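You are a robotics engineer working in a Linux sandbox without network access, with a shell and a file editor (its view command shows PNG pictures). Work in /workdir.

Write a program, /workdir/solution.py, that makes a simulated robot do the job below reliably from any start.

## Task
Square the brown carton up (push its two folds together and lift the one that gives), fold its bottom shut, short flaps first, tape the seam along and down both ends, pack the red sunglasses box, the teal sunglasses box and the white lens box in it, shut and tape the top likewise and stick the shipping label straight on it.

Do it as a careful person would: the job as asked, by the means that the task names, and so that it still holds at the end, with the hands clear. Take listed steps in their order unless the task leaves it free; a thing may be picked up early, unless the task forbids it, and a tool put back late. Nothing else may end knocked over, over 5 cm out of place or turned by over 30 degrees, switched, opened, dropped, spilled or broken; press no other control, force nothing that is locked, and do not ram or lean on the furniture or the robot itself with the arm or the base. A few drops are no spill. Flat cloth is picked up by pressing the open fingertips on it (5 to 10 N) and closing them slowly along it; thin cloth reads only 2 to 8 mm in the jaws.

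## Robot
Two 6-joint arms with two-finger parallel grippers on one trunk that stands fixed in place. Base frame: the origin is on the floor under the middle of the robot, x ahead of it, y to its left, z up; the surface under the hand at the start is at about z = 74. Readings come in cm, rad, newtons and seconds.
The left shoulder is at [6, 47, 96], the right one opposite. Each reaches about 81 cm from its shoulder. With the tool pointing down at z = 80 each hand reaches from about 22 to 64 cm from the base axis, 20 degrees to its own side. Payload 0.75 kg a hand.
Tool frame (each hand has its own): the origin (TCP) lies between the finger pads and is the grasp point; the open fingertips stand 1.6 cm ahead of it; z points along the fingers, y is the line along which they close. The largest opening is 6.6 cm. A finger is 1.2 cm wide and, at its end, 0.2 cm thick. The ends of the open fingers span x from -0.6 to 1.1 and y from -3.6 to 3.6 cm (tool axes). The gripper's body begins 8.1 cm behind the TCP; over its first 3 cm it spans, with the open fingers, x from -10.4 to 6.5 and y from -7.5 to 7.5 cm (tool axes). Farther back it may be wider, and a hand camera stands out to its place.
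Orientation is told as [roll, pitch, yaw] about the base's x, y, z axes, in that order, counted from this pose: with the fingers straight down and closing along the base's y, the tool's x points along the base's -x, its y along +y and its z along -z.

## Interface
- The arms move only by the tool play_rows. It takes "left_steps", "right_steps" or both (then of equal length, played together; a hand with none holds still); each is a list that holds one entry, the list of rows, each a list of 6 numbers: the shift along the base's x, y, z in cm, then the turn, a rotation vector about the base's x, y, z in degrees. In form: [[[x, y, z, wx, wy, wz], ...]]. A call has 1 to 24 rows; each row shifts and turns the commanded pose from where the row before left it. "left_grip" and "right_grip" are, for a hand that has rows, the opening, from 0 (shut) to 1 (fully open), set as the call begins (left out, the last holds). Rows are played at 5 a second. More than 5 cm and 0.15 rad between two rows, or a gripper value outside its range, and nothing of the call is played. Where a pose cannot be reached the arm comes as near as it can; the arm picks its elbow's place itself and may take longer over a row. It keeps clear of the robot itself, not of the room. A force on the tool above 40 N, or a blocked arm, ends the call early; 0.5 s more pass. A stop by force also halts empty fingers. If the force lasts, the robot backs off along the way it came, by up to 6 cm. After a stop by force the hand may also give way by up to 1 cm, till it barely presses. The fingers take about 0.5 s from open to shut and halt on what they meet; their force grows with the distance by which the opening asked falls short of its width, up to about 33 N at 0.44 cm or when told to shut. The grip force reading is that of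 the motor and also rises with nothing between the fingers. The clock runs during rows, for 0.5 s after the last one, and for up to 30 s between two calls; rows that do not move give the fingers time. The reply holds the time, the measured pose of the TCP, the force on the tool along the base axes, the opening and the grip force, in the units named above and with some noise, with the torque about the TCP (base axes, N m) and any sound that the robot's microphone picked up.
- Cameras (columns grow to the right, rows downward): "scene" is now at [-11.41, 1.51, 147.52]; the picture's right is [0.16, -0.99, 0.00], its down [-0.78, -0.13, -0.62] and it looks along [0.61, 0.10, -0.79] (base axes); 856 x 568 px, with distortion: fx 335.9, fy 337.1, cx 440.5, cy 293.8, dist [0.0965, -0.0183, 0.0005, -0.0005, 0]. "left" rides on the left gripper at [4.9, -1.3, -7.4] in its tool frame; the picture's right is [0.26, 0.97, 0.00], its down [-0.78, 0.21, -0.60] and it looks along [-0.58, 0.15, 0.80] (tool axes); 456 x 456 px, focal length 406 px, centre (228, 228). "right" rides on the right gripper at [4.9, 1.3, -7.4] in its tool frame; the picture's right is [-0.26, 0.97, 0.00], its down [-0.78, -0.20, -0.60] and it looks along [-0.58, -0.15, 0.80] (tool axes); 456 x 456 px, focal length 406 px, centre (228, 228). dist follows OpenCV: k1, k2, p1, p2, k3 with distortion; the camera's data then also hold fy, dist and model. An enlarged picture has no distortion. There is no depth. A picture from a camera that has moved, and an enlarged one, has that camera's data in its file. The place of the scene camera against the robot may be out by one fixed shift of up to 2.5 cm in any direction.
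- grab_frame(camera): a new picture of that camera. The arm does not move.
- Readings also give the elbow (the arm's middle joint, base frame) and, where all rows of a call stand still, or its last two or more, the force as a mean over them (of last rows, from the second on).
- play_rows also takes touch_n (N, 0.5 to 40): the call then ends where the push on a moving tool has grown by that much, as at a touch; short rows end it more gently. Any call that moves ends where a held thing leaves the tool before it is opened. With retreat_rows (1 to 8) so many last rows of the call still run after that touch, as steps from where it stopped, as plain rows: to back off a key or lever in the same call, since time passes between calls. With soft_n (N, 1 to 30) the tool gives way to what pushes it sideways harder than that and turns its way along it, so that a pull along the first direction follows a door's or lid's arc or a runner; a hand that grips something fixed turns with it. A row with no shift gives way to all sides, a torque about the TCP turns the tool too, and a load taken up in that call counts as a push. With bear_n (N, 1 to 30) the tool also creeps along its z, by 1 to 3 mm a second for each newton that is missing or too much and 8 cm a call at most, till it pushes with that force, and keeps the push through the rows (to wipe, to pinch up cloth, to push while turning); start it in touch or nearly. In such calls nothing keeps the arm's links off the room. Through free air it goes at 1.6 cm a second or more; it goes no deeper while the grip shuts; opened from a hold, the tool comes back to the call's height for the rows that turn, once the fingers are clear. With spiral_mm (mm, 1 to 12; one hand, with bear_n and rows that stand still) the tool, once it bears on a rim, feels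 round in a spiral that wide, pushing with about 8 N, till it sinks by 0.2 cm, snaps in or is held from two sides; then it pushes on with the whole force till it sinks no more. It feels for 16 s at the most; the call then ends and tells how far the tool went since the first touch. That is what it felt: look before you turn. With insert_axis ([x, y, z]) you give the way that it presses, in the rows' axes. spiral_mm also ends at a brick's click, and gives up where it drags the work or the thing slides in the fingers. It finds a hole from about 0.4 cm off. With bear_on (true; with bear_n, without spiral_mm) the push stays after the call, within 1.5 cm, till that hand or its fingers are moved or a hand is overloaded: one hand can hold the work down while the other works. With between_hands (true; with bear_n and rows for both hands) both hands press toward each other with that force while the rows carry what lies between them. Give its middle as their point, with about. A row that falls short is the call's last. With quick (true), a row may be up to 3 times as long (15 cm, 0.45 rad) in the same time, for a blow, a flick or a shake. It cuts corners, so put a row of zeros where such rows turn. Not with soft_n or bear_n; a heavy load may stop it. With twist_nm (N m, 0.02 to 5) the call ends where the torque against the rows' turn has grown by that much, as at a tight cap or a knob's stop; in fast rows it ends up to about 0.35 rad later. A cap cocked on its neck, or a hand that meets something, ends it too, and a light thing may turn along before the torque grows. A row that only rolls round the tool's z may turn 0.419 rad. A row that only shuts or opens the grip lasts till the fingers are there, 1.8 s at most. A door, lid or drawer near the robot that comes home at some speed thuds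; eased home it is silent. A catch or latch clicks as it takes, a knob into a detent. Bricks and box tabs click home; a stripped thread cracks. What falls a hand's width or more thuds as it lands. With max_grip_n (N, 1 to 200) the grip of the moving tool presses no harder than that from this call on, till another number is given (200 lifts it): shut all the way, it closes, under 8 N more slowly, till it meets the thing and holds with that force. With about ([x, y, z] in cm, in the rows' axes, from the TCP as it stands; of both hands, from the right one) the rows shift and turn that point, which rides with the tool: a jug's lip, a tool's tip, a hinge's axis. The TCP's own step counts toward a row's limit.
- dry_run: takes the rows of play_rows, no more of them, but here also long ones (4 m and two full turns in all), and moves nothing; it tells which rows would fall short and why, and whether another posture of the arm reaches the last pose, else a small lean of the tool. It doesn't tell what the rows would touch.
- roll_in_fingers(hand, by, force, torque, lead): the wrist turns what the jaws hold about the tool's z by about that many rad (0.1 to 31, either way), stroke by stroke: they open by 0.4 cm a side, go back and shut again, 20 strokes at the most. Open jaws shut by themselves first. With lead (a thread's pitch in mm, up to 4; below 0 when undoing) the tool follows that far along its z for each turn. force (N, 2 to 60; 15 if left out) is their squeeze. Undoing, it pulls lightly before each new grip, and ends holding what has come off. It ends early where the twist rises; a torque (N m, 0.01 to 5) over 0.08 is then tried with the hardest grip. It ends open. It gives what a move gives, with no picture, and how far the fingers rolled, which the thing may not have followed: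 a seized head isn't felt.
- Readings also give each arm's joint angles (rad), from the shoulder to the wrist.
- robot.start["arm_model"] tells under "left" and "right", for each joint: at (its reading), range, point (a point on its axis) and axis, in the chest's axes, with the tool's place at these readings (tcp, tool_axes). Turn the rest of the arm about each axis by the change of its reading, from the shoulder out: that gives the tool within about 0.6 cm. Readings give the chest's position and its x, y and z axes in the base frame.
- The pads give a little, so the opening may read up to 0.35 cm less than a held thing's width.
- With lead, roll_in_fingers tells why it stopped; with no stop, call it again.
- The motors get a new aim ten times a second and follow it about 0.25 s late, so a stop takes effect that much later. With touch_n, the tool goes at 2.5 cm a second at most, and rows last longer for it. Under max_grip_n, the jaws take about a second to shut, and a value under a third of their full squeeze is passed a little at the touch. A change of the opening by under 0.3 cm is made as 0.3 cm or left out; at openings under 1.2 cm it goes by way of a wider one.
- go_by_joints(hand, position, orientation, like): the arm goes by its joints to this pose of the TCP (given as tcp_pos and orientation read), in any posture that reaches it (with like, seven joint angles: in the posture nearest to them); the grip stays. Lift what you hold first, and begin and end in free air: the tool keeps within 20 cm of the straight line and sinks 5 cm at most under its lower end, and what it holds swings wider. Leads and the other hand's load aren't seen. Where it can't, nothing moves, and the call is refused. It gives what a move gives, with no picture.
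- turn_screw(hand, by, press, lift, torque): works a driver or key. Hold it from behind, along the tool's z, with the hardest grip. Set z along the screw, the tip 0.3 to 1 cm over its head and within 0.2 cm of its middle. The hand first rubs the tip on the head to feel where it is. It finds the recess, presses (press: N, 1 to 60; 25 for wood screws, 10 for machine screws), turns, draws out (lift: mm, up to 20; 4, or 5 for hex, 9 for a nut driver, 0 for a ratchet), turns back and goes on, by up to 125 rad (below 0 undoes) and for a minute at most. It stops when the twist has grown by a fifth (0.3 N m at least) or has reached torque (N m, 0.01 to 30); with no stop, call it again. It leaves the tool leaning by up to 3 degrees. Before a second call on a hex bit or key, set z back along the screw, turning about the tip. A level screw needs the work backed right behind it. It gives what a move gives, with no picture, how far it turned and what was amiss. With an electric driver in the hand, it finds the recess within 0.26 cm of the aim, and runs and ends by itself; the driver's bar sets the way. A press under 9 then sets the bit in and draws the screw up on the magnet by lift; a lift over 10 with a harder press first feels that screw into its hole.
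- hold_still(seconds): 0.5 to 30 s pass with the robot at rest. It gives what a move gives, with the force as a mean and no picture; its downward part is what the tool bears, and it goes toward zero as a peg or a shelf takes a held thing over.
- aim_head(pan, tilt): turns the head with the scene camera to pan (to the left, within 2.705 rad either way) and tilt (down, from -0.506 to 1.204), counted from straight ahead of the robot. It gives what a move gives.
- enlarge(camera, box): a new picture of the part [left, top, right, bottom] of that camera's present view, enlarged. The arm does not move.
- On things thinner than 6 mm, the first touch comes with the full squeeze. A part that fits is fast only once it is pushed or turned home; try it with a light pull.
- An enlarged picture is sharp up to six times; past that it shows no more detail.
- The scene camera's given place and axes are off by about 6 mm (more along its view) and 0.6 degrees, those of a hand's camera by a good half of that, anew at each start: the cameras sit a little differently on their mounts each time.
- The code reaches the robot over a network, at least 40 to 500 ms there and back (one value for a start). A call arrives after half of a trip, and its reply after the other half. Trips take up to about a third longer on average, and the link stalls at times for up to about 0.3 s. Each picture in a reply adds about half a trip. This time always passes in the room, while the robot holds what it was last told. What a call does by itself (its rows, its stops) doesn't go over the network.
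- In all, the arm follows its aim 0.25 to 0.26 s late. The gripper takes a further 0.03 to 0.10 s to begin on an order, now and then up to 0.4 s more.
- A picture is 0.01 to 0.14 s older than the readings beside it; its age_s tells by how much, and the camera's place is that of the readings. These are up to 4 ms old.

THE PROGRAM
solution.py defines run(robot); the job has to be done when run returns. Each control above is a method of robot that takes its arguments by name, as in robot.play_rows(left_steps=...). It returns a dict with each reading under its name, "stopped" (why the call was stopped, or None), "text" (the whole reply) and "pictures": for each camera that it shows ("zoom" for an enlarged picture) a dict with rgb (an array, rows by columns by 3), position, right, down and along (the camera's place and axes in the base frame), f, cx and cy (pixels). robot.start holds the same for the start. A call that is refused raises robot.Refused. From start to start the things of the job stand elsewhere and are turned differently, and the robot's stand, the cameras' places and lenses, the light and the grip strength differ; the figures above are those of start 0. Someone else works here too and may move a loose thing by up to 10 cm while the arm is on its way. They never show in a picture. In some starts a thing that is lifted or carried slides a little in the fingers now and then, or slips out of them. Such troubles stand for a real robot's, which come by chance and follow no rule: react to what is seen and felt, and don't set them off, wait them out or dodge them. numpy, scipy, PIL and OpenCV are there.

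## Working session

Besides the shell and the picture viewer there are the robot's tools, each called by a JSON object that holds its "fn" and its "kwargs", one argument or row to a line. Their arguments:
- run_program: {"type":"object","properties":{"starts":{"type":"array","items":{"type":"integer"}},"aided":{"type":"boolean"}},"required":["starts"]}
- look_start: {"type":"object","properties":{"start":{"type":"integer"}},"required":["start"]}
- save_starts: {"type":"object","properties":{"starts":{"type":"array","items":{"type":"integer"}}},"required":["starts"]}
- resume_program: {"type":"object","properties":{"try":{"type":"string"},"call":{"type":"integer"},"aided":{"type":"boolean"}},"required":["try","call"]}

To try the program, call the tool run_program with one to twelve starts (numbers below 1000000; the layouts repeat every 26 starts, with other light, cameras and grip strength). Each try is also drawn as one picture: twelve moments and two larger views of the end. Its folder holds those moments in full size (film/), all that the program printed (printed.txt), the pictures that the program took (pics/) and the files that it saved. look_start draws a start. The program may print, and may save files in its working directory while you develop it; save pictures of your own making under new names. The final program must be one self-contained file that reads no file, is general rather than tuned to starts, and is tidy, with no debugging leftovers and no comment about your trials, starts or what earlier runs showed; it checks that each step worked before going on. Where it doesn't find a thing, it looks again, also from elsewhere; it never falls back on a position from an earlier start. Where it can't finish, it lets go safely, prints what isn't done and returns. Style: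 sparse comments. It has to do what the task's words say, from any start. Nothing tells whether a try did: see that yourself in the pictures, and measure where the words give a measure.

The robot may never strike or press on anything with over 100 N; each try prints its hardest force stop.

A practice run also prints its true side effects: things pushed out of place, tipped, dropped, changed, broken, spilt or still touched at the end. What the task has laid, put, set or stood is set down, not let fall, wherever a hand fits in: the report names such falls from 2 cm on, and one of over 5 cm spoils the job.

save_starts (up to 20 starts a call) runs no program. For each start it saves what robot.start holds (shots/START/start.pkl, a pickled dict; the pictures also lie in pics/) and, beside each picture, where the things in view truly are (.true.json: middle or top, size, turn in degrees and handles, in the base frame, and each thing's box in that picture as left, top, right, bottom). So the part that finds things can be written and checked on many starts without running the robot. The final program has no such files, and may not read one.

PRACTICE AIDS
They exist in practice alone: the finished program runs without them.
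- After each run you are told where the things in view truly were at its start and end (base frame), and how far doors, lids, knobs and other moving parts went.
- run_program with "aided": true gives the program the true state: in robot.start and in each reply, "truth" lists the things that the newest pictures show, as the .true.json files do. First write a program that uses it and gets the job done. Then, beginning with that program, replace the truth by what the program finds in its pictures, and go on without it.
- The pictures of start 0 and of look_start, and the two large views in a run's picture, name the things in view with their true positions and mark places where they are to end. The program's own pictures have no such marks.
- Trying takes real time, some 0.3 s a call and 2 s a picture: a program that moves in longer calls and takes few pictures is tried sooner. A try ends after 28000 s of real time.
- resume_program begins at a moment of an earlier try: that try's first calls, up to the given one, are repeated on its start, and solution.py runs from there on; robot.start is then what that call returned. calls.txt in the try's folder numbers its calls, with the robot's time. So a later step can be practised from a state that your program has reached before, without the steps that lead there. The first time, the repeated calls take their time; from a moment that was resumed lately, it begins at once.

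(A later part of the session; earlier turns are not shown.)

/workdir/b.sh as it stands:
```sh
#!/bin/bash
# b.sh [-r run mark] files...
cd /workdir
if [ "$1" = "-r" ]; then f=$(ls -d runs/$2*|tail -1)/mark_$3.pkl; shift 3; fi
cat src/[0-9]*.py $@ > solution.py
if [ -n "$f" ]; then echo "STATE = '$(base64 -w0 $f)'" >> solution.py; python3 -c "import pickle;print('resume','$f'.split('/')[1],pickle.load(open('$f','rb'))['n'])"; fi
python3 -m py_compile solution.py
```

```bash
cd /workdir && ./b.sh dev/log.py && python3 -c "import ast;ast.parse(open('solution.py').read());print('ok')" && wc -l src/*.py dev/log.py && (python3 -m pyflakes solution.py 2>/dev/null | head -30); cat dev/log.py
```

```text
ok
   466 src/10_core.py
   249 src/20_things.py
   261 src/30_sight.py
   290 src/40_eye.py
   652 src/50_job.py
   205 src/60_tape.py
    72 src/70_label.py
   227 src/80_run.py
   139 src/base.py
   109 dev/log.py
  2670 total


np.set_printoptions(suppress=True, precision=2, linewidth=200, legacy="1.25")
TRUTH, NOTES = {}, open("notes.txt", "w")


def note(*a):
    print("  ", *a, file=NOTES, flush=True)


class Logged:
    """Writes every call to log.txt."""
    def __init__(self, robot):
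        self.r, self.start, self.Refused, self.n, self.f, self.rig = robot, robot.start, robot.Refused, 0, open("log.txt", "w"), None

    def __getattr__(self, name):
        def call(**kw):
            s = getattr(self.r, name)(**kw)
            self.n += 1
            if "truth" in s:
                TRUTH.update({t["name"].replace("brown carton ", ""): dict(t, n=self.n) for t in s["truth"]})
            line = "%d %s %s" % (self.n, name[:5], {k: (round(v, 2) if isinstance(v, float) else v) for k, v in kw.items() if "steps" not in k and k not in ("position", "orientation", "like", "box")} or "")
            for side in SIDES:
                if side + "_steps" in kw or kw.get("hand") == side or name == "hold_still":
                    R = Rotation.from_euler("xyz", s[side + "_orientation"]).as_matrix() @ DOWN
                    d = np.sum(kw.get(side + "_steps", [[[0] * 6]])[0], 0)
                    line += " %s d%s tip%s F%s g%.1f" % (side[0].upper(), np.round(d[:3], 1), np.round(vec(*s[side + "_tcp_pos"]) + 1.6 * R[:, 2], 1), np.round(s[side + "_wrist_force"]), s[side + "_finger_gap"])
            self.f.write(line + (" STOP " + str(s["stopped"]) if s.get("stopped") else "") + " " + str(s.get("sound", "") or "") + "\n")
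            if "out of reach" in s.get("text", ""):
                self.f.write("   TEXT " + " ".join(l for l in s["text"].splitlines() if "reach" in l)[:600] + str([np.degrees(s[k + "_joint angles"]).round() for k in SIDES]) + "\n")
            self.f.flush()
            return s
        return call


def mark(j, tag):
    """A point to resume from."""
    import pickle
    if not isinstance(j.rig.robot, Logged):
        return
    def flat(o):
        return ("obj", type(o).__name__, {k: v for k, v in o.__dict__.items() if k != "rgb"}) if isinstance(o, (Item, Carton, View)) else {k: flat(v) for k, v in o.items()} if isinstance(o, dict) else type(o)(map(flat, o)) if type(o) in (tuple, list) else o
    n = j.rig.robot.n + globals().get("BASE", 0)
    keep = {"job": flat({k: v for k, v in j.__dict__.items() if k not in ("rig", "eye")}), "order": j.rig.order, "offsets": j.rig.offsets, "lost": j.rig.lost, "load": j.rig.load, "n": n,
            "eye": flat({k: v for k, v in j.eye.__dict__.items() if k in ("correction", "near", "edge", "sightings", "touches")})}
    if keep["eye"].get("frame"): keep["eye"]["frame"] = dict(keep["eye"]["frame"], rgb=np.zeros((568, 856, 3), np.uint8)[:0])
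    pickle.dump(keep, open("mark_%d.pkl" % n, "wb"))
    note("MARK", tag, n, "t=%.0f" % j.rig.state["clock"])
    j.rig.robot.f.write("MARK %s\n" % tag)


def resumed(robot):
    import pickle, base64
    global BASE
    def back(o):
        if isinstance(o, tuple) and len(o) == 3 and isinstance(o[0], str) and o[0] == "obj":
            x = object.__new__(globals()[o[1]]); x.__dict__.update(o[2]); return x
        return {k: back(v) for k, v in o.items()} if isinstance(o, dict) else type(o)(map(back, o)) if type(o) in (tuple, list) else o
    keep = pickle.loads(base64.b64decode(STATE))
    j = Job(Logged(robot))
    j.__dict__.update(back(keep["job"])); j.eye.__dict__.update(back(keep["eye"]))
    j.eye.scene()
    j.rig.order, j.rig.offsets, j.rig.lost, BASE = keep["order"], keep["offsets"], keep["lost"], keep["n"]
    j.rig.load = keep.get("load", j.rig.load)
    return j




def show(self, tag, p=None, r=24):
    if tag == "wall":
        s, was = p, p.hold
        free = s.at; s.hold = self.gun_held(was); A = s.axes.T @ self.rig.pose("right")[1] @ gun_in_hand(s.hold)[1]
        note("WALL", self.rig.robot.n, "aim", s.aim, "free", free, "true", s.at, "rise %.0f" % np.degrees(np.arctan2(-A[2, 0], -A[0, 0])), "axis", A[:, 2]); s.hold = was
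        return
    t = {k.replace(" flap", "").replace("bottom", "B").replace("top", "T"): round(v["now"]) for k, v in TRUTH.items() if "now" in v and v["n"] >= self.rig.robot.n - 3}
    if any(w in tag for w in SHOW):
        self.zoom(vec(42, -10, 85) if p is None else p, r)
        note("show", tag, self.rig.robot.n)


Eye.show, SHOW, TROUBLES, LAST = show, ("inside", "hanging", "before pinch", "clasp 3"), 6, 99
_persist_look = Job.look


def look(self):
    K = _persist_look(self)
    t = TRUTH.get("brown carton", {})
    a = {k.split()[0][0] + k.split()[1][0]: round(v["now"]) for k, v in TRUTH.items() if "now" in v and v["n"] >= self.rig.robot.n - 2}
    note("LOOK", self.rig.robot.n + globals().get("BASE", 0), "lies" if K.lies else "z%.0f" % K.middle[2], Eye.row(K).round(1), "| truth", t.get("centre"), t.get("yaw"), str(a).replace("'", "").replace(": ", ""))
    return K


Job.look = look


def run(robot):
    import time
    j = resumed(robot) if "STATE" in globals() and robot.start["clock"] > 1 else Job(Logged(robot))
    try:
        for i, (what, step, rounds) in enumerate(j.steps()):
            if getattr(j, "stage", 0) <= i <= LAST:
                j.stage = i
                j.persist(step, rounds)
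        j.rest()
        print("DONE", j.undone)
    except Trouble as trouble:
        print("FAILED", what, trouble)
    print("cpu", round(time.process_time()))
```

```bash
cd /workdir && cat src/80_run.py && cat tmp/off.py && cat tmp/s5.py
```

```text
    # ------------------------------------------------------------ the steps: each looks, does what is missing and tells when all is done

    def showings(self, side, view):
        """Varied poses in which the shut fingertips stand out against the table, in an order that is quick to go through."""
        dice, found = np.random.default_rng(0), []
        blocks = self.around() + [block((50, 0, TABLE), np.eye(3), (70, 200, 19))]
        dark = ndimage.maximum_filter(blur(view.colour("black"), 1), int(7 * view.pixels_per_cm(vec(40, 0, TABLE))))
        for _ in range(4000):
            p = dice.uniform((24, -60, 86), (50, 25, 102))
            ray, z = unit(p - view.origin), leaning(dice.uniform(-180, 180), dice.uniform(10, 90))[:, 2]
            behind = view.on_plane(view.project(p), TABLE)
            if abs(z @ ray) > cos(45) or view.at(dark, p) > 0.7 or behind[0] > self.near + 46 or not 4 < self.edge - behind[1] < 116:
                continue
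            for pose in (tip(p, tool(z, k * np.cross(z, ray))) for k in (1, -1)):
                balls, q = arm_balls(side, *pose)[6:], postures(side, *pose)[0][0]
                d = balls[:, :3] - p
                hiding = (d @ ray < 0) & (np.linalg.norm(np.cross(d, ray), axis=1) < balls[:, 3] + 2.5)
                if not hiding.any() and margin(side, [pose], q)[0] > 20 and merit(side, [pose], blocks, floor=1.5) > 1.5:
                    found.append((q[3], pose))
                    break
            if len(found) == 14:
                break
        return [pose for _, pose in sorted(found, key=lambda f: f[0])], blocks

    def calibrate(self):
        rig = self.rig
        rig.state = rig.robot.aim_head(pan=0.0, tilt=0.9)
        self.rest()
        self.near, self.edge = self.eye.table()
        view = self.eye.scene()
        for side in SIDES:
            poses, blocks = self.showings(side, view)
            for pose in poses:
                try:
                    rig.travel(side, [pose], blocks, 0)
                except NoWay:
                    continue
                self.eye.fingertips(side)
            self.rest(side)
        if min(sum(s[0] == side for s in self.eye.sightings) for side in SIDES) < 5:
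            raise Trouble("the fingertips aren't to be seen")
        self.eye.calibrate()
        self.near, self.edge = self.eye.table()
        return True

    def look(self):
        self.rest()
        mishaps = [Carton.lying(PLACE, -90, 90 if self.taped else 20, self.taped > 0), self.station(ON_BOTTOM if self.taped else ON_FLAPS)]
        self.carton = self.eye.carton(self.carton or Carton.lying(PLACE, -90, 2), self.seen + mishaps[:1 + len(self.seen)])
        self.seen = [self.carton]
        return self.carton

    def off(self, goal):
        K = self.carton
        return norm(level(K.middle - goal.middle, 0)) + abs(wrap(K.yaw - goal.yaw, 180)) / 4

    def toward(self, goal, share):
        K = self.carton
        return Carton(K.middle + share * (goal.middle - K.middle), heading(K.yaw + share * wrap(goal.yaw - K.yaw, 180)))

    def move_tube(self, goal):
        self.done.append("square")
        first_of(self.square, [(self.toward(goal, share),) for share in (1, 0.88, 0.7, 0.4, 0)])

    def prepare(self):
        self.look()
        self.find_gun()
        self.find_label()
        self.find_boxes()
        elsewhere, goal = self.flat_spot()
        if self.make_room(goal):
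            return False
        if not elsewhere or self.done.count("drag") > 3:
            return True
        self.done.append("drag")
        self.shift_flat(goal)

    def stand(self):
        K = self.look()
        if K.up[2] > 0.5:
            return True
        if K.corner < 65:
            self.open_up()
            self.carton = K = self.eye.carton(self.carton)
        if K.corner >= 26 - 5 * min(3, self.done.count("open")):
            self.stand_up([Carton(vec(max(38, self.near + 13), y, ON_FLAPS), heading(yaw), corner=45) for y, yaw in ((-5, -62), (-7, -50), (-2, -76), (-5, -76))])

    def shut(self):
        K = self.look()
        goal, cramped, self.cramped = self.station(K.middle[2]), self.cramped, False
        short, long = ([K.flaps[kind, k] for k in (-1, 1)] for kind in ("short", "long"))
        if K.lies:
            self.turn_over() if self.taped else self.stand()
        elif max(short) < 20 and (abs(K.corner - 90) > 4 or self.off(goal) > 3.5 - 2 * cramped and self.done.count("square") < 4):
            self.move_tube(goal)
        elif self.off(goal) > 7 - 5 * cramped:
            self.shift(goal)
        elif min(short) < 22:
            self.fold()
        elif min(short) < 66 and max(long) < 25 and self.done.count("tuck") < 2:
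            self.tuck(134 if K.middle[2] == ON_FLAPS else 127)
        elif min(long) < 25 and "press" not in self.done:
            self.bend_long([k for k in (-1, 1) if K.flaps["long", k] < 25], max(long) < 25)
        elif self.done.count("press") < 1 + (min(long) < 42):
            self.press_long()
        else:
            return True

    def tape(self):
        K = self.look()
        stroke, cramped, self.cramped = Stroke(self.eye, K), self.cramped, False
        found, goal = self.tape_seen(stroke), self.station(K.middle[2])
        if found.all() or found[:12].all() and self.done.count("stroke") >= 5:
            self.undone += ["the tape doesn't go down both ends"] * (not found.all())
            self.taped += 1
            return True
        if self.done[-1:] == ["stroke"] and found.sum() > 6:
            self.bare += (not found[14:].all(), not found[12:14].all())
            self.done.append("check")
        if K.sealed and found[:12].sum() < 4:
            K.flaps = dict(zip(FLAPS, (86.0, 86.0, 55.0, 55.0)))
            return False
        if self.off(goal) > 2 and (cramped or K.middle[0] < self.near + 9.5 or roomiest("right", stroke.path())[0] < 10):
            return self.shift(goal)
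        self.rest()
        self.find_gun()
        try:
            self.take_gun()
        except NoPlan:
            return self.fetch_gun()
        self.lay_tape(stroke)
        self.done.append("stroke")
        self.return_gun()

    def tidy(self):
        self.look()
        try:
            return not self.gun_astray() or self.done.count("fetch") > 3 or self.fetch_gun()
        except NoPlan:
            self.undone.append("the tape gun isn't back in its place")
            return True

    def turn_over(self):
        K, P = self.look(), self.packing_place
        if K.middle[2] == ON_BOTTOM:
            return True
        if K.middle[2] == ON_FLAPS:
            return first_of(self.tip_over, [(vec(max(40, self.near + 11) + x, y, 0), yaw) for x, y, yaw in ((0, -15, -45), (0, -15, -54), (-2, -16, K.yaw))])
        W = self.station(ON_BOTTOM)
        self.stand_up([Carton(P.middle + t * (W.middle - P.middle), heading(P.yaw + t * wrap(W.yaw - P.yaw, 180))) for t in (0, 0.3, 0.6, 1)])

    def fill(self):
        K = self.look()
        if set(BOXES) - set(self.items):
            self.packed |= self.eye.inside(self.peek("left", K.middle, far=28), K) - set(self.items)
            self.rest()
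        missing = [name for name in BOXES if name not in self.packed]
        if not missing:
            return True
        if self.off(self.packing_place) > 3 and self.done[-2:] != ["square"] * 2:
            return self.move_tube(self.packing_place)
        try:
            self.find_boxes(missing)
        except Trouble:
            hidden = self.lowered - self.packed - set(self.items)
            if not hidden:
                raise
            self.packed |= hidden
            return False
        self.done.append("pack")
        try:
            self.pack(missing[0], LANES[missing[0]])
        except NoPlan:
            self.park(missing[0], self.work_zones())

    def stick(self):
        K = self.look()
        label = self.eye.label_on(K)
        if label:
            self.rub_label(label)
            return True
        self.find_label()
        goal = self.label_place(-1)
        self.lay_label(goal, self.take_label(self.label, goal))

    def let_go(self):
        """Puts back what the hands hold and takes them away."""
        rig = self.rig
        for side in SIDES:
            with suppress(Trouble, rig.robot.Refused):
                if len(rig.load[side]) and 1 < rig.gap(side) < OPEN - 0.5:
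                    rig.nudge(side, 8 * EZ, speed=5)
                    self.put_back(side)
            rig.grip(side, max(3.0, min(OPEN, rig.gap(side) + 2)))
            rig.load[side] = np.zeros((0, 4))
        self.rest()

    def put_back(self, side):
        if self.rig.gap(side) < 3.3:
            return self.return_gun()
        self.enter(side, [shifted(self.source[side], 7 * EZ), self.source[side]])
        self.set_down(side, self.source[side])
        self.rig.nudge(side, 8 * EZ)

    def persist(self, step, rounds):
        troubles = 0
        for _ in range(rounds):
            try:
                mark(self, step.__name__)
                if step():
                    return self.done.clear()
            except (Trouble, self.rig.robot.Refused) as trouble:
                print("%s: %s" % (step.__name__, trouble))
                note("TROUBLE", self.rig.robot.n, trouble)
                troubles, self.cramped = troubles + 1, isinstance(trouble, NoWay)
                if troubles > TROUBLES:
                    raise
                self.let_go()
        raise Trouble("it doesn't come right")

    def steps(self):
        return [("find the hands in the camera's view", self.calibrate, 2), ("make room for the work", self.prepare, 16), ("square the carton up", self.stand, 8),
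                ("fold the bottom shut", self.shut, 14), ("tape the bottom", self.tape, 14), ("put the tape gun back", self.tidy, 8),
                ("turn the carton over", self.turn_over, 6), ("pack the boxes", self.fill, 14),
                ("fold the top shut", self.shut, 14), ("tape the top", self.tape, 14), ("put the tape gun back", self.tidy, 8),
                ("stick the label on", self.stick, 6)]
import sys, glob, pickle, json, time, types
exec("".join(open(f).read() for f in sorted(glob.glob('/workdir/src/[1-8]*.py'))))
np.set_printoptions(suppress=True,precision=1,linewidth=200,legacy="1.25")
sys.path.insert(0,'/workdir/tmp'); from fake import Fake
N=[]
def note(*a): N.append(a)
def mark(*a): pass
class Planned(Exception): pass
Eye.show=lambda *a,**k:None
def job(near=22,edge=40,k=1):
    j=Job(Fake(types.SimpleNamespace(**globals()),k)); j.near,j.edge=near,edge
    def stop(*a,**k): raise Planned()
    j.approach=stop; return j
def room(f,*a):
    N.clear()
    try: f(*a)
    except Planned: pass
    except NoWay: return N[-1][1] if N and N[-1][0]=='pair' else -9
    return N[-1][1] if N[-1][0]=='pair' else N[-1][2]
def back(o):
    if isinstance(o, tuple) and len(o) == 3 and isinstance(o[0], str) and o[0] == "obj":
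        x = object.__new__(globals()[o[1]]); x.__dict__.update(o[2]); return x
    return {k: back(v) for k, v in o.items()} if isinstance(o, dict) else type(o)(map(back, o)) if type(o) in (tuple, list) else o
def from_mark(run,n):
    keep=pickle.load(open(glob.glob('/workdir/runs/%s*/mark_%d.pkl'%(run,n))[0],'rb')); j=job(); j.__dict__.update(back(keep['job'])); j.eye.__dict__.update(back(keep['eye'])); return j
def put(j,side,q):
    f=j.rig.robot; f.put(side,*reached(side,vec(*q)),vec(*q)); j.rig.state=f.st; j.rig.order[side]=j.rig.reading(side)
def shot(run,call,j,scale=0.5):
    import os,re
    d=sorted(glob.glob('/workdir/runs/%s*'%run))[-1]
    z=sorted(glob.glob(d+'/pics/*zoom.png'),key=lambda f:int(os.path.basename(f).split('_')[0]))
    calls=[int(l.split()[0]) for l in open(d+'/log.txt') if re.match(r'\d+ enlar',l)]
    m=dict(zip(calls[::-1],z[::-1])); f=m[min(c for c in m if c>=call)]
    p=json.load(open(f[:-4]+'.json')); p['rgb']=cv2.imread(f)[:,:,::-1].copy(); return View(p,j.eye.correction,scale)
def draw(view,panels,col=(0,255,0)):
    im=view.rgb.astype(np.uint8).copy()
    for m,u,v in panels: cv2.polylines(im,[view.project(np.array([m+u+v,m+u-v,m-u-v,m-u+v])).round().astype(np.int32)],True,col,1)
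    return im
def handshot(run,call,j,hand='left'):
    import os,re
    d=sorted(glob.glob('/workdir/runs/%s*'%run))[-1]
    z=sorted(glob.glob(d+'/pics/*%s.png'%hand),key=lambda f:int(os.path.basename(f).split('_')[0]))
    calls=[int(l.split()[0]) for l in open(d+'/log.txt') if re.match(r"\d+ grab_ \{'camera': '%s"%hand,l)]
    m=dict(zip(calls[::-1],z[::-1])); f=m[min(c for c in m if c>=call)]
    p=json.load(open(f[:-4]+'.json')); p['rgb']=cv2.imread(f)[:,:,::-1].copy(); return p
def marks(run,tag):
    return [int(l.split()[2]) for l in open(glob.glob('/workdir/runs/%s'%run)[0]+'/notes.txt') if l.split()[:2]==['MARK',tag]]
exec(open('/workdir/tmp/off.py').read())
def why(j,f,*a):
    def pair(options,blocks,gap):
        for side in SIDES:
            b=choose(side,options(side),blocks,gap); path=b[1]
            print('  ',side,round(b[0],2),b[-1],'spare',[round(postures(side,*p)[1],1) for p in path],'clear',[round(clearance(arm_balls(side,*p,gap),blocks),1) for p in path],'margin',round(roomiest(side,path)[0]))
        return Job.pair(j,options,blocks,gap)
    j.pair=pair; print(room(f,*a)); del j.pair
j=from_mark('101_start5',245); print(j.near,j.edge); why(j,j.square,j.station(ON_FLAPS))
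j=from_mark('101_start8',marks('101_start8','turn_over')[1]); print(j.near,j.edge,{n:i.centre for n,i in j.items.items()}); why(j,j.tip_over)
```

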